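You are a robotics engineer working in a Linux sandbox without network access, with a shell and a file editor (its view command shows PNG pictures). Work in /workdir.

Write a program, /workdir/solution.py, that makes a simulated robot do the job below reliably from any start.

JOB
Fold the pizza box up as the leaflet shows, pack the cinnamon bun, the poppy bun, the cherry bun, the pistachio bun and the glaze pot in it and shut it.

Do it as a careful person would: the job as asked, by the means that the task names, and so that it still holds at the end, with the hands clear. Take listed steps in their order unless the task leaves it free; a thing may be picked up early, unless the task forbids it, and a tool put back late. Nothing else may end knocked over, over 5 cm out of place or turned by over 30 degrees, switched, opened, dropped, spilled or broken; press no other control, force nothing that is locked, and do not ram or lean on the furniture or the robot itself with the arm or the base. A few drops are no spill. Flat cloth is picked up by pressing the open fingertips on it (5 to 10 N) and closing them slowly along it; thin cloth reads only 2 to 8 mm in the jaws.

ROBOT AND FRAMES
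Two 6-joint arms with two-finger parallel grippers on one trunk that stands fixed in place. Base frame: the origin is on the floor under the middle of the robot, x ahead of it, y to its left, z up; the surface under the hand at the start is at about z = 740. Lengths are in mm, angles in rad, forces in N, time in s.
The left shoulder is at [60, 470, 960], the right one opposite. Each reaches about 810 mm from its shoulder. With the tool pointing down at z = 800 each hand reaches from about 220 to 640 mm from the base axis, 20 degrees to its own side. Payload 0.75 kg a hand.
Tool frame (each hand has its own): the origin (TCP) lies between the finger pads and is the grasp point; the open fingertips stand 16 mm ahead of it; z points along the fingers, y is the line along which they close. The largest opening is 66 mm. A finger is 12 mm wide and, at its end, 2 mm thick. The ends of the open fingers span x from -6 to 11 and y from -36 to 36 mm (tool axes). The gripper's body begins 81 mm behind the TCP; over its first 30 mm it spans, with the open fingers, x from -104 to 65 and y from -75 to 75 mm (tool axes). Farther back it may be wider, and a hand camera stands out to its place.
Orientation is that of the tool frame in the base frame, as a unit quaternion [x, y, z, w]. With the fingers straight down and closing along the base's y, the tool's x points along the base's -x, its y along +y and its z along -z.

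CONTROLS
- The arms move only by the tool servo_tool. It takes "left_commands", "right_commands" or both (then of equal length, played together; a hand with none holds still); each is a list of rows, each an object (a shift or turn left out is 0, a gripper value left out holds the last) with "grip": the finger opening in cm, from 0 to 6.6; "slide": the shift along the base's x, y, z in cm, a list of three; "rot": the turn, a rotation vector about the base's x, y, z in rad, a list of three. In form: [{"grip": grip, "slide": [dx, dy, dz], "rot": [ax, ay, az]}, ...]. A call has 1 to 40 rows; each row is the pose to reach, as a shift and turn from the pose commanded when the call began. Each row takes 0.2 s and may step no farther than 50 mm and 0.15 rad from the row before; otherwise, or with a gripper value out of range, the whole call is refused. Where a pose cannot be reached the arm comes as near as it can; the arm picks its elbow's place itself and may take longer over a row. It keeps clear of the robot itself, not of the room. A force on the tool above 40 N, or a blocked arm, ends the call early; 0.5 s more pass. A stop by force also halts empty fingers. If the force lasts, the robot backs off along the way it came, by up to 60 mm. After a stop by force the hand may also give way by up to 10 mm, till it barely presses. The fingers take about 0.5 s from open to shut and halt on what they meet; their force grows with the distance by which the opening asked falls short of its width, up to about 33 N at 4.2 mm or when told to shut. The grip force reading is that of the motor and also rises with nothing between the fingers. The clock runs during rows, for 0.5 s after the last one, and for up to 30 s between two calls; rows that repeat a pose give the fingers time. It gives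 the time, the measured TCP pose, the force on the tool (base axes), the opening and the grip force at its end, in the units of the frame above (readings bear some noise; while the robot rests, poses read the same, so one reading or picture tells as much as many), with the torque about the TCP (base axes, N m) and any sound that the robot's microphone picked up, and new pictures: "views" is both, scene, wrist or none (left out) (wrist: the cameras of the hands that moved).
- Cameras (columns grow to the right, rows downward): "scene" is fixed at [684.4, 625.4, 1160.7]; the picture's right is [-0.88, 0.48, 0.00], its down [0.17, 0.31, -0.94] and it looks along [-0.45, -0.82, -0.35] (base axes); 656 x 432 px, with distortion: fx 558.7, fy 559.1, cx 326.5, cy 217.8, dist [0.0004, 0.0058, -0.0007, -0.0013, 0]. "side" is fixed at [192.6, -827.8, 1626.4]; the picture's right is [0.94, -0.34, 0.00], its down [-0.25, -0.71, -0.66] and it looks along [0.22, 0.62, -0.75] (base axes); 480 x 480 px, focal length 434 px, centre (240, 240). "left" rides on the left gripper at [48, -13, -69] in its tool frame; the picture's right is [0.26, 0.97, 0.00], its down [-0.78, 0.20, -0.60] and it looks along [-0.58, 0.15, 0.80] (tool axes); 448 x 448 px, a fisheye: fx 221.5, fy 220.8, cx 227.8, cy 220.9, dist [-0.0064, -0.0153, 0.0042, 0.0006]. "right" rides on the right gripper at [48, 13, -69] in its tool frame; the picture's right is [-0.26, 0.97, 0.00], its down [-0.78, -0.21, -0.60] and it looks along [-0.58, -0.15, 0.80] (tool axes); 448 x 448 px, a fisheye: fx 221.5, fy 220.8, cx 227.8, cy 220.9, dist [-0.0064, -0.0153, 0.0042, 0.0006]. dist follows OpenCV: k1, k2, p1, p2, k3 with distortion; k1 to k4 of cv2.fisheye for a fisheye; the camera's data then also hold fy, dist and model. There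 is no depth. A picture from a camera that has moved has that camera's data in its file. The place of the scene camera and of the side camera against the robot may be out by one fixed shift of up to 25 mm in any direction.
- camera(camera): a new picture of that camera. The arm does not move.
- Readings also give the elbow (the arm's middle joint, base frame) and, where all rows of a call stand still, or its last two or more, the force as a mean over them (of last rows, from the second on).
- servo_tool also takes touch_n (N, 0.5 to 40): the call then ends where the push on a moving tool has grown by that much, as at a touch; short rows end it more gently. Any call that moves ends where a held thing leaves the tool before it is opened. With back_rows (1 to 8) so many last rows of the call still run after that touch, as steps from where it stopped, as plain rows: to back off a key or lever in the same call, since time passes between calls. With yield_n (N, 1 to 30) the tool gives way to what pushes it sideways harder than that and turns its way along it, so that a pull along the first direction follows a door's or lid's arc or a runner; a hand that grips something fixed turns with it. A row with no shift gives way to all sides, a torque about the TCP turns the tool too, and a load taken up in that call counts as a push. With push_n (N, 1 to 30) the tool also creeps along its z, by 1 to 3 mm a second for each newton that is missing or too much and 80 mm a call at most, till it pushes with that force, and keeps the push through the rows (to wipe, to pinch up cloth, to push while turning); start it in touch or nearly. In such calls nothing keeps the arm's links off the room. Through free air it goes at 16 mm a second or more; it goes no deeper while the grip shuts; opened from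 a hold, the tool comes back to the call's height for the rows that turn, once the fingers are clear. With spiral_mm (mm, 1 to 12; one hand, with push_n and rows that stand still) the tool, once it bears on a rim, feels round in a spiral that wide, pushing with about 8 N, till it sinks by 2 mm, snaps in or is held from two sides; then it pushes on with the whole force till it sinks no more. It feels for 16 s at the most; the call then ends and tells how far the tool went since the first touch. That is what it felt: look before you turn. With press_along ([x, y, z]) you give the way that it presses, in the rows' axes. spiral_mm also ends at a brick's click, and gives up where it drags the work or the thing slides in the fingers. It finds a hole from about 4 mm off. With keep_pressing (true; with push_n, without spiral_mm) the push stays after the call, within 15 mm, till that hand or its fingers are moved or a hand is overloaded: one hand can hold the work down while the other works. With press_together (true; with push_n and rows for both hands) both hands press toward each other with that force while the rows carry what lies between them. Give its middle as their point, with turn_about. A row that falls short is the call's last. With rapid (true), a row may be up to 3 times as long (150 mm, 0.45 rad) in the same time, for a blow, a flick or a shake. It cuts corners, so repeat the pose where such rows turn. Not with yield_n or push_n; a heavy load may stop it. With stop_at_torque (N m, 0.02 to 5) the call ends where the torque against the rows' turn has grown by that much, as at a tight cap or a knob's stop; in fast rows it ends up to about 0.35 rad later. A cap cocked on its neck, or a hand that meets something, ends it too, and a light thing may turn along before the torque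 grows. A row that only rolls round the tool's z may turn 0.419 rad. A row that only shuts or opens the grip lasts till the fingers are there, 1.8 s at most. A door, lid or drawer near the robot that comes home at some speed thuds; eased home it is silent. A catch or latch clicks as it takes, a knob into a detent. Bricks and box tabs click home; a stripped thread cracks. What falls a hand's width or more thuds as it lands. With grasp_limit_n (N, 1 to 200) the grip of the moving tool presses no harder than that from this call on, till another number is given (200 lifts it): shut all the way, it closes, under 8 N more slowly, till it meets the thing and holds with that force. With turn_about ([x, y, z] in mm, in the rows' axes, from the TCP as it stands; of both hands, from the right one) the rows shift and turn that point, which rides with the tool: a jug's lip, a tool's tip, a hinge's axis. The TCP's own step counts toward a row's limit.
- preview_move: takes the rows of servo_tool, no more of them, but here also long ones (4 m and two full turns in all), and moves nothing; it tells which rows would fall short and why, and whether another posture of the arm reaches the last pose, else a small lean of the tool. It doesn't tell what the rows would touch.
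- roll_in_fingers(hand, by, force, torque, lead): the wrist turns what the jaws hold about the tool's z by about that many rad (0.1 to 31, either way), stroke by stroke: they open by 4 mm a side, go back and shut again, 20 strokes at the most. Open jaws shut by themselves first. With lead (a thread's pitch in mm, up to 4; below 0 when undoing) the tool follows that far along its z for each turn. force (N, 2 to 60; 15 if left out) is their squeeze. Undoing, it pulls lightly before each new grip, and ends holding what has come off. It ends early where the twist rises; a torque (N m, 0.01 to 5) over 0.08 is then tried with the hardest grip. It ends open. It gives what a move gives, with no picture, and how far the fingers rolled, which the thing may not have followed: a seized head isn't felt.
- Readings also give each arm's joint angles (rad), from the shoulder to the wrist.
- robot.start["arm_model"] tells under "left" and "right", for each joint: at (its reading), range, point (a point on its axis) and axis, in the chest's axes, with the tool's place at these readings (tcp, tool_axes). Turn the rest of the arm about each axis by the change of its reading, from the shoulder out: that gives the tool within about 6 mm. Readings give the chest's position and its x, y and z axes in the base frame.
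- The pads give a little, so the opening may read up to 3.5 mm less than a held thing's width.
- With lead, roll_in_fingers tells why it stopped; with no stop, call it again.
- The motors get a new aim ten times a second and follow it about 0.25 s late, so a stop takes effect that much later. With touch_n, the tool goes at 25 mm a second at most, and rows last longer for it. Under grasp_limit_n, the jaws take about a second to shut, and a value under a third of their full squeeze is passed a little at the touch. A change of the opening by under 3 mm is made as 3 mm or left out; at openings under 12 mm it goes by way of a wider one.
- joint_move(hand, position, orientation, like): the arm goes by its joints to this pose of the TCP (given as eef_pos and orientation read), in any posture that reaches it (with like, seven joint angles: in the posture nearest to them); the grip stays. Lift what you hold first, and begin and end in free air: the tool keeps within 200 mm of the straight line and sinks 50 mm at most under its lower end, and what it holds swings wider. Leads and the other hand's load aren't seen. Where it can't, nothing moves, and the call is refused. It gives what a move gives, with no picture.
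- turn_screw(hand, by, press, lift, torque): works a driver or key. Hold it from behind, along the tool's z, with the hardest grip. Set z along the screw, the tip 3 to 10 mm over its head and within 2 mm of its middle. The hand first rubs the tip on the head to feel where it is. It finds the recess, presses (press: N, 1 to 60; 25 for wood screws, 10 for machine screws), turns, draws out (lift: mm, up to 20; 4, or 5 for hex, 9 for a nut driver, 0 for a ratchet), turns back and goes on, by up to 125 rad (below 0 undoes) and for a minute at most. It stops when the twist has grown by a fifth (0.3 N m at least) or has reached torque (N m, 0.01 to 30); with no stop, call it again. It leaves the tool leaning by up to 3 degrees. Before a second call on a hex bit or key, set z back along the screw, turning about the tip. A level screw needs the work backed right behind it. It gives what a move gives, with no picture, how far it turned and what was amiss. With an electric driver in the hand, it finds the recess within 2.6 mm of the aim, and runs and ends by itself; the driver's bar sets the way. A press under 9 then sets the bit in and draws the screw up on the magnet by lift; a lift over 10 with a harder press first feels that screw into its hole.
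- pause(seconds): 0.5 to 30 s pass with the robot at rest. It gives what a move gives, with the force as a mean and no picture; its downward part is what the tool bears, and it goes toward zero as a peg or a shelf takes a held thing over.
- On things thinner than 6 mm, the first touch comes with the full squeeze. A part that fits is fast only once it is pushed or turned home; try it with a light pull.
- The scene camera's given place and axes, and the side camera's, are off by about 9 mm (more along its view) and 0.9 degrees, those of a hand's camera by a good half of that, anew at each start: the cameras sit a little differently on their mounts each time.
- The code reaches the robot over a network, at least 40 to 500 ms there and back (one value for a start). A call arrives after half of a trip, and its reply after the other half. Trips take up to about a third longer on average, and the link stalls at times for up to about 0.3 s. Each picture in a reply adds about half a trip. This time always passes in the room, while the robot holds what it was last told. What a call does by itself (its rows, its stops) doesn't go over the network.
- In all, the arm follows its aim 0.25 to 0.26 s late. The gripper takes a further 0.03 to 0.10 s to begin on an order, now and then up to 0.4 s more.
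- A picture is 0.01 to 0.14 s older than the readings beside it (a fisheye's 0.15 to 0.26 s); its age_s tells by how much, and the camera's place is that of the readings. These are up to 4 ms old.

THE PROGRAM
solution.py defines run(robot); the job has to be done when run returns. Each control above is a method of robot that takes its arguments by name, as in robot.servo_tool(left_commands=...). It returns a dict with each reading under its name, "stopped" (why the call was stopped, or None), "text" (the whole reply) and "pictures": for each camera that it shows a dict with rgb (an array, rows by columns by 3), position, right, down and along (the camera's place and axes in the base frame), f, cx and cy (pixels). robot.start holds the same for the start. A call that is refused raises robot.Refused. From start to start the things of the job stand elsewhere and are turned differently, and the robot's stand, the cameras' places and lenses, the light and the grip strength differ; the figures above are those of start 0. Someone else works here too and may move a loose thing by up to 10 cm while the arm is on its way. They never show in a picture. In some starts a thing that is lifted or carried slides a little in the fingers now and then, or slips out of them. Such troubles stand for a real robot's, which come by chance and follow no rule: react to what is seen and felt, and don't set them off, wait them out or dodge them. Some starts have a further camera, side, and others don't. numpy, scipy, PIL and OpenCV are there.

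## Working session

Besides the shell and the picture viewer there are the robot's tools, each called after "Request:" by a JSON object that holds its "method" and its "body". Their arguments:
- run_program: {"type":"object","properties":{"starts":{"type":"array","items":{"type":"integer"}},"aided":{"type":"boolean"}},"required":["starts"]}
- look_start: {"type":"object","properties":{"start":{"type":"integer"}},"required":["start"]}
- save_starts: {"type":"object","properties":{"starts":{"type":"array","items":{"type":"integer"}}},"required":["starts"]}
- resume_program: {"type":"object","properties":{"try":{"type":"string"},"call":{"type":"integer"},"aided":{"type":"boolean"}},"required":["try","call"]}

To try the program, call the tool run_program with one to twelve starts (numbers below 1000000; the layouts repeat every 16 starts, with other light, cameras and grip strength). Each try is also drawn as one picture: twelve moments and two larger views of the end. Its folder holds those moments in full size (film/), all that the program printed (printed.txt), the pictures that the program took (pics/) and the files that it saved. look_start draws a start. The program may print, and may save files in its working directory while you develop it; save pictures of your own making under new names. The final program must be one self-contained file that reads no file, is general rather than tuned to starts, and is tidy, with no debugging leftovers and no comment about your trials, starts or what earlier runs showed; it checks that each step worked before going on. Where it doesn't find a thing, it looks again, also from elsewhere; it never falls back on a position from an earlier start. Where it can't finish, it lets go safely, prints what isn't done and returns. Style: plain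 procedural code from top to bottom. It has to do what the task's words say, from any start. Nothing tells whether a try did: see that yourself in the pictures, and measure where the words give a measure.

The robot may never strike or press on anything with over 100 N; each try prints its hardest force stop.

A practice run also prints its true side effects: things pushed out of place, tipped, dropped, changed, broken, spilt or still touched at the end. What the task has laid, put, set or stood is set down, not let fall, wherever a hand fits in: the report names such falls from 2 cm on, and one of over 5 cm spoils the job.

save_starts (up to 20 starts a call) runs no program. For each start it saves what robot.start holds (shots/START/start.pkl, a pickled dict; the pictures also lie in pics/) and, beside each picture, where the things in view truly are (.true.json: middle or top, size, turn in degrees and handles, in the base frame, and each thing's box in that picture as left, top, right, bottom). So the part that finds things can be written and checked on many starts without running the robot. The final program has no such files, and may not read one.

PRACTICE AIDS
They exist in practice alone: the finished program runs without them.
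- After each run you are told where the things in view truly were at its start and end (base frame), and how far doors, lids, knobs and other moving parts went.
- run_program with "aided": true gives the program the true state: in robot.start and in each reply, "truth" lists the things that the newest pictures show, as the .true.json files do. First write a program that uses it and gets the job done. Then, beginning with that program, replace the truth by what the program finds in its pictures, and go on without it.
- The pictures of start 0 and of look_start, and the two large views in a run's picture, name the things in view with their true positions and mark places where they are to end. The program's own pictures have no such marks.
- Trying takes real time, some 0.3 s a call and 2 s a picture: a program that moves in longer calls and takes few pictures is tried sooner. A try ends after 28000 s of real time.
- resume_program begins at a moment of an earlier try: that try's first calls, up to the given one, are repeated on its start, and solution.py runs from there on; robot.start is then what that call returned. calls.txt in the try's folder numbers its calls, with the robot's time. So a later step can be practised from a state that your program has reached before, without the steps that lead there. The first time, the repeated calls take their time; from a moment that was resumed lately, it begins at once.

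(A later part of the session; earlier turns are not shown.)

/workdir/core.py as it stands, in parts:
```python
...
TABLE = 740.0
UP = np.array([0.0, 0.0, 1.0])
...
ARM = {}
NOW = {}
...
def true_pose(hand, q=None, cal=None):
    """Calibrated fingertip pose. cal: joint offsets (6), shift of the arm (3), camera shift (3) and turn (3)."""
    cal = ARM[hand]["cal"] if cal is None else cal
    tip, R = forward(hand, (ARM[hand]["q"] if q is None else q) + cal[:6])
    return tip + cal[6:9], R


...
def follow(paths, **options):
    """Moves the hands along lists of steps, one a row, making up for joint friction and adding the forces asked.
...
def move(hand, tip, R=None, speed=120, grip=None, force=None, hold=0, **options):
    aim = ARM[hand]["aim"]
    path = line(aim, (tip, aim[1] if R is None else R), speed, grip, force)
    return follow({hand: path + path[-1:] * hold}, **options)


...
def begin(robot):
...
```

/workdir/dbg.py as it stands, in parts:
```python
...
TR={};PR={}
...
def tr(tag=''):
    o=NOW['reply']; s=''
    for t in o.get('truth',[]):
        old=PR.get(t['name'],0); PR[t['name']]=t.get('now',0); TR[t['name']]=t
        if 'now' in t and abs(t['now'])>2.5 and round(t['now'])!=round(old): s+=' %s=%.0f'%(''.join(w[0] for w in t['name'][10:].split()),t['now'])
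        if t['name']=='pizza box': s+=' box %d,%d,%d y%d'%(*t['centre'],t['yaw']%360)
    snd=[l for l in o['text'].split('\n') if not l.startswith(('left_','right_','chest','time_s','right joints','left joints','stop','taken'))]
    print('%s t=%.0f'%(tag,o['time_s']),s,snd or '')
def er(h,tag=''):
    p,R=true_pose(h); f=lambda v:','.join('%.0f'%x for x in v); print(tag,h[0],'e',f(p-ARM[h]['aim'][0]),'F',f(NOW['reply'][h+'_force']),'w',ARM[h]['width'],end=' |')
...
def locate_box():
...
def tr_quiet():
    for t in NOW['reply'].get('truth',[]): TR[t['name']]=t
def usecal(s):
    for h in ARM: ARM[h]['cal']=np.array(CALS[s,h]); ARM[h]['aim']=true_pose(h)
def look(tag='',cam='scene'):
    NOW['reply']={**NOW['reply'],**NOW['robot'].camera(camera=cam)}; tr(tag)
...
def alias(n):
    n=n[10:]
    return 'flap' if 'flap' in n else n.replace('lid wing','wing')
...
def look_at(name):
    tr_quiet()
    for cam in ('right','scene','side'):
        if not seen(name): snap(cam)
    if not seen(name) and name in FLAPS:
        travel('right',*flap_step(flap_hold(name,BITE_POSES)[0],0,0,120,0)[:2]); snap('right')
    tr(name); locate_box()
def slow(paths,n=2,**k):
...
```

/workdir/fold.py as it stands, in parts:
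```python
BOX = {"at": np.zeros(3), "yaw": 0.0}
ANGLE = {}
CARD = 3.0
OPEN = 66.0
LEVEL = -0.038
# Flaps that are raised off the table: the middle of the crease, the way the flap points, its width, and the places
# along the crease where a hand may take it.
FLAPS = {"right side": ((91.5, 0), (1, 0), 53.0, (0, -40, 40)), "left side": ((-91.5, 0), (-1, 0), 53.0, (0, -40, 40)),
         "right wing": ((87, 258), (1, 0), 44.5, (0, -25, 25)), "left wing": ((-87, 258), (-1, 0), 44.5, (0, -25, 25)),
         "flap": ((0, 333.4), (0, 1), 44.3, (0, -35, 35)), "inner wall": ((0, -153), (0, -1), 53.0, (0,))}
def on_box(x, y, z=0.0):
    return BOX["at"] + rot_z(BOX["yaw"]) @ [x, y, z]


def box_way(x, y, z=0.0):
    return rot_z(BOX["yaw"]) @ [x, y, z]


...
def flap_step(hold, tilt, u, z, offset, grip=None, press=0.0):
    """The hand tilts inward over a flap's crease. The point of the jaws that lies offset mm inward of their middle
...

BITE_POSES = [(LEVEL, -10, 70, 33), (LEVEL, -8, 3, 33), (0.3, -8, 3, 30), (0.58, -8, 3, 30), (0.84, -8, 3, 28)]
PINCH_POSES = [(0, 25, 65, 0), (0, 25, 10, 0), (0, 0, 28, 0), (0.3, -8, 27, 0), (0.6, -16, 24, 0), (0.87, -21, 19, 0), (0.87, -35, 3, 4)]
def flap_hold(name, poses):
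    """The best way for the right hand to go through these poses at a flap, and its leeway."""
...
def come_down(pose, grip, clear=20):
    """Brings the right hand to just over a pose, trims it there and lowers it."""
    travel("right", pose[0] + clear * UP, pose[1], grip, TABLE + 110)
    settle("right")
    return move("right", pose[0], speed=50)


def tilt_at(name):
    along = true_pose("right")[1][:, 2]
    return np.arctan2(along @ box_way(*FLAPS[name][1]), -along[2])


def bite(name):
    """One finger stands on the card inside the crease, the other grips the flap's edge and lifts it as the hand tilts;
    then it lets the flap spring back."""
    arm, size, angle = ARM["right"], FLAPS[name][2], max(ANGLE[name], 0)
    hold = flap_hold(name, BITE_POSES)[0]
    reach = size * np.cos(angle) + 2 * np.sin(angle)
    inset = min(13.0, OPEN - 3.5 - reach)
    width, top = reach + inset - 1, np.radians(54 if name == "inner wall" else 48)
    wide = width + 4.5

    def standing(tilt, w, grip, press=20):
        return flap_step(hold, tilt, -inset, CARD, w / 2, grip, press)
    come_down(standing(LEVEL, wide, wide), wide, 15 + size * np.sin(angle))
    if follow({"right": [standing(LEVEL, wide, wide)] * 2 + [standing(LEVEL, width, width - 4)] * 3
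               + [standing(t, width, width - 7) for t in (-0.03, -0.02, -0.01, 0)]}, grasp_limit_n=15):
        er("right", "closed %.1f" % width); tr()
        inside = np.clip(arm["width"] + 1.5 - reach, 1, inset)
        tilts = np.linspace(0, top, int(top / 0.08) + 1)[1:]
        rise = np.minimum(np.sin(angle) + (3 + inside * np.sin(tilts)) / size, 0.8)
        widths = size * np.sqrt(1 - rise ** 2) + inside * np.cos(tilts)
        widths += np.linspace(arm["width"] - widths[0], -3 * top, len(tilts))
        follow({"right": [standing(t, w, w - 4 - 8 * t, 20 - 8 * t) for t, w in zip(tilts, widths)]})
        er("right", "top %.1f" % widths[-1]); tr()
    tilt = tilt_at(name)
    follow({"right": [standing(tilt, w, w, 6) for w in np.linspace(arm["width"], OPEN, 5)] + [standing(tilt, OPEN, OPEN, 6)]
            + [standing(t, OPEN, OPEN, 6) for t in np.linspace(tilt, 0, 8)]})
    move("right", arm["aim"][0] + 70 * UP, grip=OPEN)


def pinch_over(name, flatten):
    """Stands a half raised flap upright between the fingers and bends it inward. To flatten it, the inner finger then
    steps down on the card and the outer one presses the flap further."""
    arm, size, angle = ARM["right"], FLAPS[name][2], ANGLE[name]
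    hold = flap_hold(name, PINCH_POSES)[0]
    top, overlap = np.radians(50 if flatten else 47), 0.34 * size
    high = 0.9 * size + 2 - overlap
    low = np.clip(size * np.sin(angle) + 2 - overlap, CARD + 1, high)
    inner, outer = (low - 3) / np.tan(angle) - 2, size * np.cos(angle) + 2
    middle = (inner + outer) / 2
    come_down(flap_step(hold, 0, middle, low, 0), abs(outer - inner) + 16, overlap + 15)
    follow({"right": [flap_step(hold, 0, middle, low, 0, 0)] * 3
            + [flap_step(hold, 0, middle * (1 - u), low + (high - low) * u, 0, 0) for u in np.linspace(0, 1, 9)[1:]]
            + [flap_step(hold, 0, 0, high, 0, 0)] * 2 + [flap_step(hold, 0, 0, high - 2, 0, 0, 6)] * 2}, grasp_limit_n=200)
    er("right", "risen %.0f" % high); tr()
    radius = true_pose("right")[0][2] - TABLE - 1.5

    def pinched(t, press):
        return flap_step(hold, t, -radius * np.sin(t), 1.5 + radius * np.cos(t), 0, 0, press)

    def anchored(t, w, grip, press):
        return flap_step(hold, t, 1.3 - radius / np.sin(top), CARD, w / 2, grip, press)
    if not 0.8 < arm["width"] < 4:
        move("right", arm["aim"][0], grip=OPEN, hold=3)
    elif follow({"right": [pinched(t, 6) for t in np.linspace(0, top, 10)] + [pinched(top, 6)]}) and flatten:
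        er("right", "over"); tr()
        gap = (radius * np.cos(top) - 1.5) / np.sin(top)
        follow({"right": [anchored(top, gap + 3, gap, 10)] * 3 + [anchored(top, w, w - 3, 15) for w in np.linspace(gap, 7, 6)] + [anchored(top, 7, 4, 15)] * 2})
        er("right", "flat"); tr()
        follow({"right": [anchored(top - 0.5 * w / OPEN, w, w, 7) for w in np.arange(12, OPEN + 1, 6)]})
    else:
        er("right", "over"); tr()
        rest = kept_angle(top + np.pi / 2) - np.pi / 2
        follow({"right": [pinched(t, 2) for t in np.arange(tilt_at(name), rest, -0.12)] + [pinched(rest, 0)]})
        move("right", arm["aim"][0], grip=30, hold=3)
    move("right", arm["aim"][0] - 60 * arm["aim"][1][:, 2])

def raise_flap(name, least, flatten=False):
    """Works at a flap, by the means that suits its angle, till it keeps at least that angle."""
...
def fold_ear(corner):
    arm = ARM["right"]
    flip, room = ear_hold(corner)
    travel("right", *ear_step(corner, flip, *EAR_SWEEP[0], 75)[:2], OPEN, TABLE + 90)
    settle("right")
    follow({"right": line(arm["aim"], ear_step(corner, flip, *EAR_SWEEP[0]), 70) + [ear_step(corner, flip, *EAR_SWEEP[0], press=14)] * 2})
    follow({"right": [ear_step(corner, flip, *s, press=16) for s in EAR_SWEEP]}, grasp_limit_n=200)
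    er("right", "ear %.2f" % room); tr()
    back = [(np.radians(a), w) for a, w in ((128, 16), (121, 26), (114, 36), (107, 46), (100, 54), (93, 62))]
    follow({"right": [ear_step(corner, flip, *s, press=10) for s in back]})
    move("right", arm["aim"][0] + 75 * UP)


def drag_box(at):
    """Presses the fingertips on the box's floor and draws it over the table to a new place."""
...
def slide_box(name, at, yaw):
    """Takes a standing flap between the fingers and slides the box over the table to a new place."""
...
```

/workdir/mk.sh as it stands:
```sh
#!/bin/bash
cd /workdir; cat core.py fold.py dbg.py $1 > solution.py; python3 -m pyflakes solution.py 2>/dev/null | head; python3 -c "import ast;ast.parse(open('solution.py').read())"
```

View /workdir/start0/pics/000_side.png

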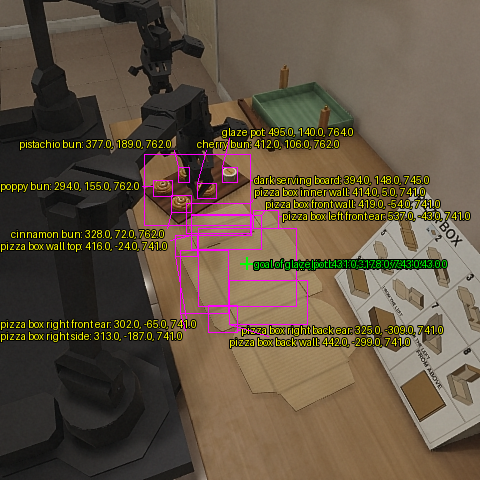

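View /workdir/start0/pics/000_scene.png

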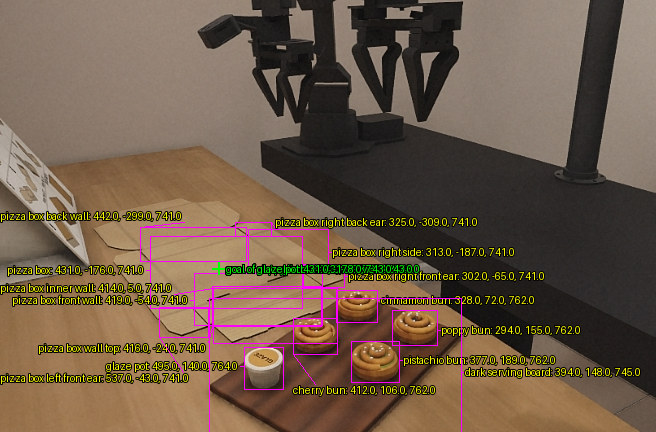

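```bash
cd /workdir && ls tmp pics runs | head -120; cat tmp/r.py; cat cam.py fit0.py
```

```text
pics:

runs:
002_start0
003_start0
004_start0
005_start0
006_start0
007_start0
007_start15
007_start3
008_start0
009_start0
010_start0
011_start0
012_start0
013_start0
014_start0
015_start0
016_start0
017_start0
018_start0
019_start0
020_start0
021_start0
022_start0
023_start0
024_start0
025_start0
026_start0

tmp:
CAL.pkl
a.png
b.png
calib.pkl
fold_old.py
grid.py
k.py
r.py
top.py
def run(robot):
    begin(robot); tr(); usecal(0); locate_box()
    drag_box(np.array([415,-280,TABLE]))
    raise_flap('inner wall',np.radians(74),True)
    slide_box('inner wall',np.array([415,-270,TABLE]),np.pi)
    raise_flap('flap',np.radians(62))
    raise_flap('right wing',np.radians(86),True)
    raise_flap('left wing',np.radians(86),True)
    raise_flap('right side',np.radians(62))
    raise_flap('left side',np.radians(62))
    for c,n in (((-1,-1),'left front ear'),((1,-1),'right front ear'),((1,1),'right back ear'),((-1,1),'left back ear')):
        look_at(n); fold_ear(c)
    look('','side')
import numpy as np, cv2, json, glob
from scipy.spatial.transform import Rotation as Rot
np.set_printoptions(precision=1,suppress=True,linewidth=200)
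def load(base):
    d=json.load(open(base+'.json'))
    for k in ('position','right','down','along','dist'):
        if k in d: d[k]=np.array(d[k],float)
    d['rgb']=cv2.imread(base+'.png')[:,:,::-1].copy()
    return d
def camRT(p):
    R=np.column_stack([p['right'],p['down'],p['along']]); u,s,v=np.linalg.svd(R)
    return u@v,np.array(p['position'],float)
def projc(p,Q):
    x,y,z=Q[...,0],Q[...,1],Q[...,2]
    fy=p.get('fy',p['f'])
    if p.get('model')=='fisheye':
        r=np.hypot(x,y)+1e-9; th=np.arctan2(r,z); k=p['dist']; t2=th*th
        s=th*(1+t2*(k[0]+t2*(k[1]+t2*(k[2]+t2*k[3]))))/r
        return np.stack([p['cx']+p['f']*x*s,p['cy']+fy*y*s],-1)
    z=np.maximum(z,1e-3); a=x/z;b=y/z
    if 'dist' in p:
        k=p['dist']; r2=np.minimum(a*a+b*b,4); s=1+r2*(k[0]+r2*(k[1]+r2*k[4]))
        a,b=a*s+2*k[2]*a*b+k[3]*(r2+2*a*a),b*s+k[2]*(r2+2*b*b)+2*k[3]*a*b
    return np.stack([p['cx']+p['f']*a,p['cy']+fy*b],-1)
def proj(p,P,RT=None):
    R,t=RT or camRT(p)
    return projc(p,(np.asarray(P,float)-t)@R)
def Rz(a): return np.array([[np.cos(a),-np.sin(a),0],[np.sin(a),np.cos(a),0],[0,0,1]])
def rectify(p,c,yaw,xr,yr,s,RT=None):
    X,Y=np.meshgrid(np.arange(xr[0],xr[1],1/s),np.arange(yr[0],yr[1],1/s),indexing='ij')
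    P=np.stack([X,Y,0*X],-1)@Rz(yaw).T+c
    uv=proj(p,P,RT).astype(np.float32)
    return cv2.remap(p['rgb'],uv[...,0],uv[...,1],cv2.INTER_CUBIC)
from cam import *
from scipy.ndimage import map_coordinates, gaussian_filter1d
import pickle
HALF=[(0,-206),(33,-206),(34,-209),(66,-209),(67,-206),(86,-206),(88.7,-156),(94,-152.5),(132.5,-152.5),(142.5,-133),(142.5,-94),(144.5,-93),(144.5,93),(142.5,94),(142.5,133),(132.5,152.5),(94,152.5),(87,156.5),(97,159.5),(107,168.5),(115,180.5),(131.5,206.5),(131.5,309.5),(87,326.5),(81.5,333.5),(70,377.7),(0,377.7)]
CRE=[((91.5,-93),(91.5,93)),((0,96.5),(88,96.5)),((0,149.7),(86,149.7)),((0,333.4),(82,333.4)),((87,158),(87,328)),((0,-96.5),(30,-96.5)),((95,93.3),(140,93.3)),((95,-93.3),(140,-93.3)),((93,-148),(93,-98)),((93,148),(93,98)),((36,-89.8),(66,-89.8))]
def samples(step=7):
    P=[];N=[];K=[]
    for kind,segs in ((0,list(zip(HALF,HALF[1:]))),(1,CRE)):
        for a,b in segs:
            a=np.array(a,float);b=np.array(b,float);L=np.linalg.norm(b-a)
            if L<12: continue
            n=int(L//step); d=(b-a)/L
            for u in (np.arange(n)+.5)/n:
                for s in (1,-1):
                    P.append(np.r_[(a+(b-a)*u)*[s,1],3]); N.append([-d[1]*s,d[0],0]); K.append(kind)
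    return np.array(P),np.array(N),np.array(K)
def chans(rgb):
    x=np.log(cv2.GaussianBlur(rgb.astype(np.float32),(0,0),0.7)+4)
    C=(x[...,1]-x[...,0])-.45*(x[...,2]-x[...,1]); Y=x[...,:2].mean(-1)
    bad=cv2.dilate((rgb.max(-1)<55).astype(np.uint8),np.ones((1,1)))
    bad=cv2.dilate(cv2.morphologyEx(bad,cv2.MORPH_OPEN,np.ones((7,7))),np.ones((7,7)))
    return C,Y,bad
def fit(p,R,t,P,N,K,sched=(20,14,9,6,4,3,2,1.5,1.5)):
    C,Y,bad=chans(p['rgb']); H,W=C.shape
    T=np.cross(N,[0,0,1])
    for sig in sched:
        uv=proj(p,P,(R,t)); tu=proj(p,P+T,(R,t))-uv; tu/=np.linalg.norm(tu,axis=1)[:,None]
        n=np.c_[-tu[:,1],tu[:,0]]; n*=np.sign(((proj(p,P+N,(R,t))-uv)*n).sum(1))[:,None]
        r=int(2.5*sig+4); d=np.arange(-r,r+.1,0.5)
        g=uv[:,None,None,:]+d[None,:,None,None]*n[:,None,None,:]+np.arange(-3,4,1.5)[None,None,:,None]*tu[:,None,None,:]
        co=[g[...,1],g[...,0]]
        c=map_coordinates(C,co,order=1).mean(2); y=map_coordinates(Y,co,order=1).mean(2); b=map_coordinates(bad,co,order=0,cval=1).max(2)
        s0=gaussian_filter1d(c,2.4,order=1,axis=1)/0.006; s1=gaussian_filter1d(y,2.6,order=2,axis=1)/0.003
        s=np.clip(np.where(K[:,None]==0,s0,s1),0,None)*(1-b)
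        pk=np.zeros_like(s); pk[:,1:-1]=(s[:,1:-1]>s[:,:-2])&(s[:,1:-1]>=s[:,2:])&(b[:,2:]==0)&(b[:,:-2]==0)
        off=np.zeros_like(s); off[:,1:-1]=.25*(s[:,:-2]-s[:,2:])/np.minimum(s[:,:-2]-2*s[:,1:-1]+s[:,2:],-1e-9)
        D=d+off*pk; sc=pk*s**3/(0.4+s**3)
        Q=(P-t)@R; J=np.zeros((len(P),6))
        for k in range(6):
            e=np.zeros(6); e[k]=1
            J[:,k]=((projc(p,Q-e[:3]*.1-np.cross(e[3:]*1e-3,Q))-uv)*n).sum(1)/(.1 if k<3 else 1e-3)
        x=np.zeros(6); pr=np.diag(1/np.array([10,10,10,.06,.06,.06])**2)
        for it in range(5):
            w=sc*np.exp(-.5*((D-(J@x)[:,None])/sig)**2); ws=w.sum(1); m=(w*D).sum(1)/(ws+1e-9); ww=ws/(ws+0.15)
            Hs=J.T@(J*ww[:,None]); x=np.linalg.solve(Hs+pr*sig**2,J.T@(ww*m))
        t=t+R@x[:3]; R=R@Rot.from_rotvec(x[3:]).as_matrix()
    vis=b[:,len(d)//2]==0
    return R,t,ww[vis].mean(),vis.sum(),np.sqrt(((m-J@x)**2*ww).sum()/ww.sum()),Hs
def boxpose(TR):
    A=[];Bq=[]
    loc={'':(0,0),' right front ear':(118,-122.6),' left front ear':(-118,-122.6),' right side':(118,0),' left side':(-118,0),' front wall':(0,-123.2),' wall top':(0,-153),' inner wall':(0,-182.3),' back wall':(0,123.2),' right back ear':(118,122.6),' left back ear':(-118,122.6)}
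    for k,v in loc.items():
        if 'pizza box'+k in TR: A.append(complex(*v)); Bq.append(complex(*TR['pizza box'+k]['centre'][:2]))
    A=np.array(A);Bq=np.array(Bq); r=((Bq-Bq.mean())*np.conj(A-A.mean())).sum(); r/=abs(r); c=Bq.mean()-r*A.mean()
    return np.array([c.real,c.imag,740]),np.angle(r)
if __name__=='__main__':
    P0,N0,K=samples(); acc=0;cnt=0; OUT={}
    for s in (0,3,15):
        TR,L=pickle.load(open(f'runs/007_start{s}/log.pkl','rb')); c,yaw=boxpose(TR); B=Rz(yaw)
        for a in L:
            p=a['pic']; R0,t0=camRT(p)
            R,t,q,nv,rms,Hs=fit(p,R0,t0,P0@B.T+c,N0@B.T,K)
            a.update(Rc=R,tc=t,qual=q,nv=nv,Hs=Hs)
            if 0: print(s,a['h'],'%.2f %d %.2f'%(q,nv,rms),(t-t0)@R0,np.degrees(Rot.from_matrix(R0.T@R).as_rotvec()))
            if q>0.6 and a['h']=='right':
                im=rectify(p,c+[0,0,3],yaw,(-160,160),(-225,395),3,(R,t)).astype(np.float32)
                X,Y=np.meshgrid(np.arange(-160,160,1/3),np.arange(-225,395,1/3),indexing='ij'); Pw=np.stack([X,Y,0*X],-1)@B.T+c
                dd=np.linalg.norm(Pw-t,axis=-1); w=((t[2]-743)/dd)**4/dd**4*cv2.erode((im.max(-1)>70).astype(np.uint8),np.ones((31,31)))
                acc=acc+im*w[...,None]; cnt=cnt+w
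        OUT[s]=(c,yaw,L)
    pickle.dump(OUT,open('tmp/calib.pkl','wb'))
    im=(acc+acc[::-1])/(cnt+cnt[::-1]+1e-20)[...,None]; im=np.clip((im-im.mean((0,1)))*3+im.mean((0,1)),0,255).astype(np.uint8)[:,:,::-1].copy()
    f=lambda x,y:(int((y+225)*3),int((x+160)*3))
    for a,b in list(zip(HALF,HALF[1:]))+CRE: cv2.line(im,f(-a[0],a[1]),f(-b[0],b[1]),(255,0,0),1)
    cv2.imwrite('tmp/a.png',im)
```

```bash
cd /workdir && python3 - <<'E'
import re
s=open('fold.py').read()
a=s.index('def bite(name):'); b=s.index('def pinch_over')
new='''def bite(name):
    """One finger stands on the card inside the crease, the other grips the flap's edge and lifts it as the hand tilts;
    then it lets the flap spring back. The hand shoves inward meanwhile, so that the table's friction adds to the grip."""
    arm, size, angle = ARM["right"], FLAPS[name][2], max(ANGLE[name], 0)
    hold = flap_hold(name, BITE_POSES)[0]
    reach = size * np.cos(angle) + 2 * np.sin(angle)
    inset = min(P["inset"], OPEN - 3.5 - reach)
    width, top = reach + inset - 1, np.radians(54 if name == "inner wall" else 48)
    wide = width + 4.5

    def standing(tilt, w, grip, press, shove):
        return flap_step(hold, tilt, -inset - shove, CARD, w / 2, grip, press)
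    come_down(standing(LEVEL, wide, wide, P["press"], 0), wide, 15 + size * np.sin(angle))
    shove = P["shove"]
    if follow({"right": [standing(LEVEL, wide, wide, P["press"], 0)] * 2
               + [standing(LEVEL, width, width - 9, P["press"], shove * u) for u in (0.1, 0.2, 0.3)]}, grasp_limit_n=P["limit"]):
        note("c%.0f" % (arm["width"] - width))
        inside = np.clip(arm["width"] + 1.5 - reach, 1, inset)
        tilts = np.r_[-0.02, 0.02, np.linspace(0, top, int(top / 0.08) + 1)[1:]]
        rise = np.minimum(np.sin(angle) + (3 + inside * np.sin(tilts)) / size, 0.8)
        widths = size * np.sqrt(1 - rise ** 2) + inside * np.cos(tilts)
        widths += np.linspace(arm["width"] - widths[0], -3 * top, len(tilts))
        follow({"right": [standing(t, w, w - 9 - 8 * t, P["press"] - 8 * t, shove * min(1, 0.45 + 1.5 * t)) for t, w in zip(tilts, widths)]})
        note("t%.0f" % (arm["width"] - widths[-1]), name)
    tilt = tilt_at(name)
    follow({"right": [standing(tilt, w, w, 6, shove) for w in np.linspace(arm["width"], OPEN, 5)] + [standing(tilt, OPEN, OPEN, 6, shove)]
            + [standing(t, OPEN, OPEN, 6, shove) for t in np.linspace(tilt, 0, 8)]})
    move("right", arm["aim"][0] + 70 * UP, grip=OPEN)


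'''
s=s[:a]+new+s[b:]
s=s.replace('''er("right", "risen %.0f" % high); tr()''','''note("r%.1f" % arm["width"], name)''')
s=s.replace('''er("right", "over"); tr()''','''note("o", name)''').replace('''er("right", "flat"); tr()''','''note("f", name)''')
s=s.replace('''er("right", "ear %.2f" % room); tr()''','''note("ear")''')
s=s.replace('LEVEL = -0.038','LEVEL = -0.038\nP = {"inset": 11.0, "press": 22.0, "limit": 11.0, "shove": 10.0}')
open('fold.py','w').write(s)
d=open('dbg.py').read()
d=d.replace("    tr(name); locate_box()","    locate_box(); print('| %s %.0f'%(''.join(w[0] for w in name.split()),np.degrees(ANGLE[name])),end=' ')")
d+='''def note(tag,name=None):
    tr_quiet(); a=''
    if name:
        n=[t['now'] for k,t in TR.items() if alias(k)==name or (name=='inner wall' and alias(k)=='wall top')]
        a='=%.0f'%sum(n)
    print(tag+a,end=' ')
def where():
    locate_box(); print('box %d,%d y%.0f t=%.0f'%(*BOX['at'][:2],np.degrees(BOX['yaw']),NOW['reply']['time_s']))
def which():
    tr_quiet(); c=TR['pizza box']['centre']; return {431:0,392:3,439:15}[min((431,392,439),key=lambda v:abs(v-c[0]))]
'''
open('dbg.py','w').write(d)
E
cat > tmp/r.py <<'E'
def run(robot):
    begin(robot); usecal(which()); locate_box()
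    drag_box(np.array([415,-280,TABLE])); where()
    raise_flap('inner wall',np.radians(74),True); where()
    slide_box('inner wall',np.array([415,-270,TABLE]),np.pi); where()
    for n,a,f in (('flap',62,False),('right wing',86,True),('left wing',86,True),('right side',62,False),('left side',62,False)):
        try: raise_flap(n,np.radians(a),f)
        except Stuck as e: print(e)
        where()
    for c,n in (((-1,-1),'left front ear'),((1,-1),'right front ear'),((1,1),'right back ear'),((-1,1),'left back ear')):
        look_at(n); fold_ear(c)
    look('','side')
E
./mk.sh tmp/r.py
```

```text
(no output)
```

Request:
{"method": "run_program", "body": {"starts": [0], "aided": true}}

```text
start 0: the program ran to its end; ended at 561 s after 290 calls; force stops 0; side effects: bun box flap is still touched; bun box right dust is still touched; picture: runs/027_start0/film.png
truly, at the start (base frame, mm): pizza box middle [431.0, -176.0, 741.0], turned -175.0 degrees; cinnamon bun middle [328.0, 72.0, 762.0]; pizza box inside top [431.0, -178.0, 743.0], turned -175.0 degrees; poppy bun middle [294.0, 155.0, 762.0]; cherry bun middle [412.0, 106.0, 762.0]; pistachio bun middle [377.0, 189.0, 762.0]; glaze pot middle [495.0, 140.0, 764.0], turned -68.0 degrees; pizza box right front ear middle [302.0, -65.0, 741.0], turned to -0.0 degrees (shut 90.0, open 0.0); pizza box right side middle [313.0, -187.0, 741.0], turned to 0.0 degrees (shut 90.0, open 0.0); pizza box front wall middle [419.0, -54.0, 741.0], turned to -0.0 degrees (shut 90.0, open 0.0); pizza box wall top middle [416.0, -24.0, 741.0], turned to -0.0 degrees (shut 90.0, open 0.0); pizza box inner wall middle [414.0, 5.0, 741.0], turned to 0.0 degrees (shut 90.0, open 0.0); dark serving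 board middle [394.0, 148.0, 745.0], turned -68.0 degrees; pizza box right back ear middle [325.0, -309.0, 741.0], turned to 0.0 degrees (shut 90.0, open 0.0); pizza box back wall middle [442.0, -299.0, 741.0], turned to -0.0 degrees (shut 90.0, open 0.0); pizza box left front ear middle [537.0, -43.0, 741.0], turned to -0.0 degrees (shut 90.0, open 0.0)
truly, at the end (base frame, mm): pizza box middle [412.0, -425.0, 742.0], turned 129.0 degrees; cinnamon bun middle [328.0, 72.0, 762.0]; pizza box inside top [411.0, -426.0, 743.0], turned 129.0 degrees; poppy bun middle [294.0, 155.0, 762.0]; cherry bun middle [412.0, 106.0, 762.0]; pistachio bun middle [377.0, 189.0, 762.0]; glaze pot middle [495.0, 140.0, 764.0], turned -68.0 degrees; pizza box left back ear middle [379.0, -549.0, 776.0], turned to 68.6 degrees (shut 90.0, open 0.0); pizza box left side middle [476.0, -503.0, 767.0], turned to 68.8 degrees (shut 90.0, open 0.0); pizza box back wall middle [316.0, -502.0, 742.0], turned to 0.0 degrees (shut 90.0, open 0.0); pizza box right back ear middle [284.0, -431.0, 776.0], turned to 68.2 degrees (shut 90.0, open 0.0); pizza box left lid wing middle [277.0, -647.0, 763.0], turned to 86.3 degrees (shut 90.0, open 0.0); pizza box lid middle [224.0, -576.0, 742.0], turned to -0.2 degrees (shut 90.0, open 0.0); pizza box right side middle [349.0, -346.0, 766.0], turned to 69.2 degrees (shut 90.0, open 0.0); pizza box right lid wing middle [176.0, -522.0, 756.0], turned to 136.5 degrees (shut 90.0, open 0.0); pizza box left front ear middle [571.0, -426.0, 767.0], turned to 0.8 degrees (shut 90.0, open 0.0)
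truly, parts that move: pizza box right front ear turns from 90 (shut) to 0 (open) degrees: -0 at the start, -9.6 to 1 on the way, -0.8 at the end; pizza box right side turns from 90 (shut) to 0 (open) degrees: 0 at the start, 0 to 136.2 on the way, 69.2 at the end; pizza box front wall turns from 90 (shut) to 0 (open) degrees: -0 at the start, -0.2 to 1.1 on the way, 0.3 at the end; pizza box wall top turns from 90 (shut) to 0 (open) degrees: -0 at the start, -0 to 149.1 on the way, 60.8 at the end; pizza box inner wall turns from 90 (shut) to 0 (open) degrees: 0 at the start, -0.4 to 29.3 on the way, 10.8 at the end; pizza box right back ear turns from 90 (shut) to 0 (open) degrees: 0 at the start, -1.3 to 128.1 on the way, 68.2 at the end; pizza box back wall turns from 90 (shut) to 0 (open) degrees: -0 at the start, -1.6 to 0.7 on the way, 0 at the end; pizza box left front ear turns from 90 (shut) to 0 (open) degrees: -0 at the start, -7.9 to 1.8 on the way, 0.8 at the end
box 415,-263 y187 t=10
| iw -0 c3 t-17=7 | iw 7 c0 t-3=64 | iw 26 c-7 t-18=119 | iw 58 r1.8=90 o=141 f=163 | iw 93 box 425,-303 y190 t=92
box 415,-270 y180 t=103
| f 0 c1 t-6=50 | f 24 c-1 t-12=108 | f 55 r1.8=90 o=137 | f 71 box 427,-241 y178 t=157
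| rw 0 c3 t2=63 | rw 30 r1.8=88 o=139 f=163 | rw 88 box 445,-241 y177 t=200
| lw 1 c3 SHORT ['stopped in row 13 (right hand): the held thing left the tool; the commanded pose is now the measured one']
t-15=23 | lw 23 c-5 t-5=77 | lw 43 r1.9=89 o=137 f=164 | lw 87 box 405,-236 y177 t=261
| rs 1 c1 t-17=0 | rs -0 c2 t-16=1 | rs 0 c1 t-17=1 | rs 1 c1 t-17=1 | rs 1 c1 t-15=1 | rs 1 c2 t-17=6 | rs 6 c-1 t-5=51 | rs 24 c-2 t-3=89 | rs 44 r1.8=89 o=136 | rs 70 box 474,-248 y177 t=428
| ls 1 c-0 SHORT ['stopped in row 13 (right hand): the held thing left the tool; the commanded pose is now the measured one']
t-15=18 | ls 18 c-1 t-8=70 | ls 38 r1.9=90 o=135 a place is out of the right hand's reach
box 444,-246 y174 t=493
| lfe -1 SHORT ['stopped in row 17 (right hand): the arm was blocked; the commanded pose is now the measured one']
ear SHORT ['stopped in row 3 (right hand): the arm was blocked; the commanded pose is now the measured one']
| rfe -3 ear | rbe -1 ear | lbe -1 SHORT ['stopped in row 20 (right hand): the held thing left the tool; the commanded pose is now the measured one']
ear  t=561  box 412,-425,742 y129 lbe=69 ls=69 rbe=68 llw=86 rs=69 rlw=136
```

```bash
cd /workdir && cat >> dbg.py <<'E'
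def diag(name,tag=''):
    locate_box(); p,R=true_pose('right'); (x,y),(dx,dy)=FLAPS[name][:2]; out=box_way(dx,dy); c=on_box(x,y); w=ARM['right']['width']
    f=sorted([p+R@[3.5-5*np.tanh(12*R[2,0]),s*w/2,0] for s in (1,-1)],key=lambda v:v@out); F=np.array(NOW['reply']['right_force'])
    print('%s tl%.0f in %.1f,%.1f out %.1f,%.1f w%.1f g%.0f F%.0f,%.0f a%.1f b%.0f'%(tag,1000*tilt_at(name),(f[0]-c)@out,f[0][2]-TABLE,(f[1]-c)@out,f[1][2]-TABLE,w,NOW['reply']['right_gripper_force'],F@out,F[2],np.degrees(ANGLE[name]),c@out))
E
cat > tmp/r.py <<'E'
def run(robot):
    begin(robot); usecal(which()); locate_box()
    drag_box(np.array([427,-280,TABLE])); where()
    name='right side'; arm=ARM['right']
    for lv,press,shove in ((-0.038,22,10),(-0.055,22,10)):
        look_at(name); hold=flap_hold(name,BITE_POSES)[0]; print(hold)
        inset=9.5; width=61.5; wide=66
        B=dict(BOX)
        def standing(tilt,w,grip,press,sh):
            BOX.update(B); return flap_step(hold,tilt,-inset-sh,CARD,w/2,grip,press)
        come_down(standing(lv,wide,wide,press,0),wide,15); diag(name,'down')
        follow({'right':[standing(lv,wide,wide,press,0)]*2}); diag(name,'press')
        for u in (0.1,0.3):
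            follow({'right':[standing(lv,width,width-9,press,shove*u)]},grasp_limit_n=11); diag(name,'cl')
        for t in (-0.02,0.02,0.08,0.16):
            follow({'right':[standing(t,width,width-9,press,shove*min(1,.45+1.5*t))]}); diag(name,'t')
        follow({'right':[standing(0,66,66,5,shove)]*2}); move('right',arm['aim'][0]+50*UP)
E
./mk.sh tmp/r.py
```

```text
(no output)
```

Request:
{"method": "run_program", "body": {"starts": [0], "aided": true}}

```text
start 0: the program ran to its end; ended at 53 s after 33 calls; force stops 0; side effects: none; picture: runs/028_start0/film.png
truly, at the start (base frame, mm): pizza box middle [431.0, -176.0, 741.0], turned -175.0 degrees; cinnamon bun middle [328.0, 72.0, 762.0]; pizza box inside top [431.0, -178.0, 743.0], turned -175.0 degrees; poppy bun middle [294.0, 155.0, 762.0]; cherry bun middle [412.0, 106.0, 762.0]; pistachio bun middle [377.0, 189.0, 762.0]; glaze pot middle [495.0, 140.0, 764.0], turned -68.0 degrees; pizza box right front ear middle [302.0, -65.0, 741.0], turned to -0.0 degrees (shut 90.0, open 0.0); pizza box right side middle [313.0, -187.0, 741.0], turned to 0.0 degrees (shut 90.0, open 0.0); pizza box front wall middle [419.0, -54.0, 741.0], turned to -0.0 degrees (shut 90.0, open 0.0); pizza box wall top middle [416.0, -24.0, 741.0], turned to -0.0 degrees (shut 90.0, open 0.0); pizza box inner wall middle [414.0, 5.0, 741.0], turned to 0.0 degrees (shut 90.0, open 0.0); dark serving board middle [394.0, 148.0, 745.0], turned -68.0 degrees; pizza box right back ear middle [325.0, -309.0, 741.0], turned to 0.0 degrees (shut 90.0, open 0.0); pizza box back wall middle [442.0, -299.0, 741.0], turned to -0.0 degrees (shut 90.0, open 0.0); pizza box left front ear middle [537.0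, -43.0, 741.0], turned to -0.0 degrees (shut 90.0, open 0.0)
truly, at the end (base frame, mm): pizza box middle [445.0, -263.0, 742.0], turned -175.0 degrees; cinnamon bun middle [328.0, 72.0, 762.0]; pizza box inside top [445.0, -265.0, 743.0], turned -175.0 degrees; poppy bun middle [294.0, 155.0, 762.0]; cherry bun middle [412.0, 106.0, 762.0]; pistachio bun middle [377.0, 189.0, 762.0]; glaze pot middle [495.0, 140.0, 764.0], turned -68.0 degrees; pizza box right side middle [328.0, -273.0, 742.0], turned to 0.1 degrees (shut 90.0, open 0.0); pizza box right front ear middle [317.0, -151.0, 742.0], turned to 0.0 degrees (shut 90.0, open 0.0); pizza box right back ear middle [338.0, -396.0, 742.0], turned to 0.2 degrees (shut 90.0, open 0.0); pizza box front wall middle [435.0, -140.0, 742.0], turned to 0.1 degrees (shut 90.0, open 0.0); pizza box back wall middle [456.0, -386.0, 741.0], turned to -0.0 degrees (shut 90.0, open 0.0); pizza box wall top middle [432.0, -111.0, 742.0], turned to -0.0 degrees (shut 90.0, open 0.0); pizza box inner wall middle [430.0, -81.0, 742.0], turned to -0.0 degrees (shut 90.0, open 0.0); pizza box left side middle [563.0, -253.0, 742.0], turned to 0.3 degrees (shut 90.0, open 0.0); pizza box right lid wing middle [359.0, -516.0, 742.0], turned to 0.0 degrees (shut 90.0, open 0.0)
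truly, parts that move: pizza box right front ear turns from 90 (shut) to 0 (open) degrees: -0 at the start, -0 to -0 on the way, 0 at the end; pizza box right side turns from 90 (shut) to 0 (open) degrees: 0 at the start, 0 to 14.4 on the way, 0.1 at the end; pizza box front wall turns from 90 (shut) to 0 (open) degrees: -0 at the start, -0 to 0.2 on the way, 0.1 at the end; pizza box wall top turns from 90 (shut) to 0 (open) degrees: -0 at the start, -0 to -0 on the way, -0 at the end; pizza box inner wall turns from 90 (shut) to 0 (open) degrees: 0 at the start, 0 to 0 on the way, -0 at the end; pizza box right back ear turns from 90 (shut) to 0 (open) degrees: 0 at the start, 0 to 0.2 on the way, 0.2 at the end; pizza box back wall turns from 90 (shut) to 0 (open) degrees: -0 at the start, -0 to 0.1 on the way, -0 at the end; pizza box left front ear turns from 90 (shut) to 0 (open) degrees: -0 at the start, -0 to -0 on the way, -0 at the end
box 425,-266 y186 t=9
| rs 0 ('right side', 1, 0, 0)
down tl-46 in -12.1,4.6 out 53.5,1.6 w65.7 g0 F2,4 a0.2 b-302
press tl-43 in -11.5,2.9 out 54.3,0.1 w65.8 g0 F-0,13 a0.2 b-302
cl tl-36 in -12.2,2.8 out 51.7,0.6 w63.9 g9 F5,16 a0.6 b-301
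cl tl-36 in -12.2,2.8 out 51.7,0.6 w63.9 g9 F10,17 a0.6 b-301
t tl-13 in -11.8,2.8 out 52.1,2.0 w63.9 g9 F10,18 a2.2 b-301
t tl28 in -12.1,2.7 out 51.7,4.4 w63.8 g9 F11,19 a5.0 b-301
t tl88 in -11.5,2.8 out 51.8,8.4 w63.6 g9 F15,21 a9.2 b-302
t tl163 in -11.2,2.7 out 51.1,12.9 w63.1 g8 F14,20 a14.4 b-303
| rs 0 ('right side', 1, 0, 0)
down tl-58 in -8.9,4.1 out 56.8,0.3 w65.8 g0 F-1,6 a0.1 b-312
press tl-58 in -8.8,4.1 out 56.6,0.3 w65.5 g0 F-2,21 a0.1 b-312
cl tl-49 in -6.3,3.1 out 51.5,0.3 w57.8 g10 F8,22 a0.0 b-312
cl tl-47 in -5.9,3.1 out 51.8,0.3 w57.8 g10 F14,21 a0.0 b-312
t tl-10 in -6.6,3.0 out 51.2,2.4 w57.8 g9 F14,21 a2.4 b-312
t tl29 in -5.9,2.9 out 51.9,4.6 w57.8 g9 F15,21 a4.9 b-313
t tl89 in -5.8,3.0 out 51.3,8.1 w57.4 g9 F11,20 a8.7 b-316
t tl166 in -5.2,2.5 out 51.3,11.9 w57.3 g9 F13,19 a13.4 b-317
```

```bash
cd /workdir && python3 - <<'E'
s=open('fold.py').read()
a=s.index('def bite(name):'); b=s.index('def pinch_over')
new='''def bite(name):
    """The outer finger slides over the table up to the flap's edge, the inner one stands on the card inside the crease,
    and the hand squeezes and tilts, which lifts the edge; then it lets the flap spring back."""
    arm, size, angle = ARM["right"], FLAPS[name][2], max(ANGLE[name], 0)
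    hold = flap_hold(name, BITE_POSES)[0]
    reach = size * np.cos(angle) + 2 * np.sin(angle)
    width, top = min(OPEN, reach + 13), np.radians(54 if name == "inner wall" else 48)
    inset = width - reach

    def sliding(u, press):
        return flap_step(hold, -0.075, reach + u, 0, -width / 2, width, press)

    def standing(tilt, w, grip, press, shove):
        return flap_step(hold, tilt, -inset - shove, CARD, w / 2, grip, press)
    come_down(sliding(8, 3), width, 15 + size * np.sin(angle))
    if follow({"right": [sliding(u, 3) for u in (8, 8, 5, 2, -1, -4, -5)] + [standing(LEVEL, width, width, press, 5) for press in (10, 20)]
               + [standing(LEVEL, width - 2, width - 12, 21, 6)] * 4}, grasp_limit_n=P["limit"]):
        note("c%.0f" % (arm["width"] - width))
        inside = np.clip(arm["width"] + 1.5 - reach, 1, inset)
        tilts = np.r_[-0.02, 0.02, np.linspace(0, top, int(top / 0.08) + 1)[1:]]
        rise = np.minimum(np.sin(angle) + (3 + inside * np.sin(tilts)) / size, 0.8)
        widths = size * np.sqrt(1 - rise ** 2) + inside * np.cos(tilts)
        widths += np.linspace(arm["width"] - widths[0], -3 * top, len(tilts))
        follow({"right": [standing(t, w, w - 9 - 8 * t, 21 - 8 * t, 8) for t, w in zip(tilts, widths)]})
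        note("t%.0f" % (arm["width"] - widths[-1]), name)
    tilt = tilt_at(name)
    follow({"right": [standing(tilt, w, w, 6, 6) for w in np.linspace(arm["width"], OPEN, 5)] + [standing(tilt, OPEN, OPEN, 6, 6)]
            + [standing(t, OPEN, OPEN, 6, 6) for t in np.linspace(tilt, 0, 8)]})
    move("right", arm["aim"][0] + 70 * UP, grip=OPEN)


'''
s=s[:a]+new+s[b:]
s=s.replace('''BITE_POSES = [(LEVEL, -10, 70, 33), (LEVEL, -8, 3, 33), (0.3, -8, 3, 30), (0.58, -8, 3, 30), (0.84, -8, 3, 28)]''','''BITE_POSES = [(-0.075, -5, 70, 33), (-0.075, -5, 3, 33), (0.3, -18, 3, 30), (0.58, -18, 3, 30), (0.84, -18, 3, 28)]''')
s=s.replace('''        look_at(name)
        if ANGLE[name] > least:
            return
''','''        look_at(name)
        if ANGLE[name] > least:
            return
        if np.linalg.norm(BOX["at"] - WORK) > 30 or abs(BOX["yaw"] - np.pi) > 0.12:
            if ANGLE["inner wall"] > 1.0:
                slide_box("inner wall", WORK, np.pi)
                look_at(name)
''')
s=s.replace('LEVEL = -0.038','LEVEL = -0.038\nWORK = np.array([415.0, -270.0, TABLE])',1)
open('fold.py','w').write(s)
E
cat > tmp/r.py <<'E'
def run(robot):
    begin(robot); usecal(which()); locate_box()
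    drag_box(np.array([415,-280,TABLE])); where()
    raise_flap('inner wall',np.radians(74),True); where()
    for n,a,f in (('flap',62,False),('right wing',86,True),('left wing',86,True),('right side',62,False),('left side',62,False)):
        try: raise_flap(n,np.radians(a),f)
        except Stuck as e: print(e)
        where()
    slide_box('inner wall',WORK,np.pi); where()
    for c,n in (((-1,-1),'left front ear'),((1,-1),'right front ear'),((1,1),'right back ear'),((-1,1),'left back ear')):
        look_at(n); fold_ear(c)
    look('','side')
E
./mk.sh tmp/r.py
```

```text
(no output)
```

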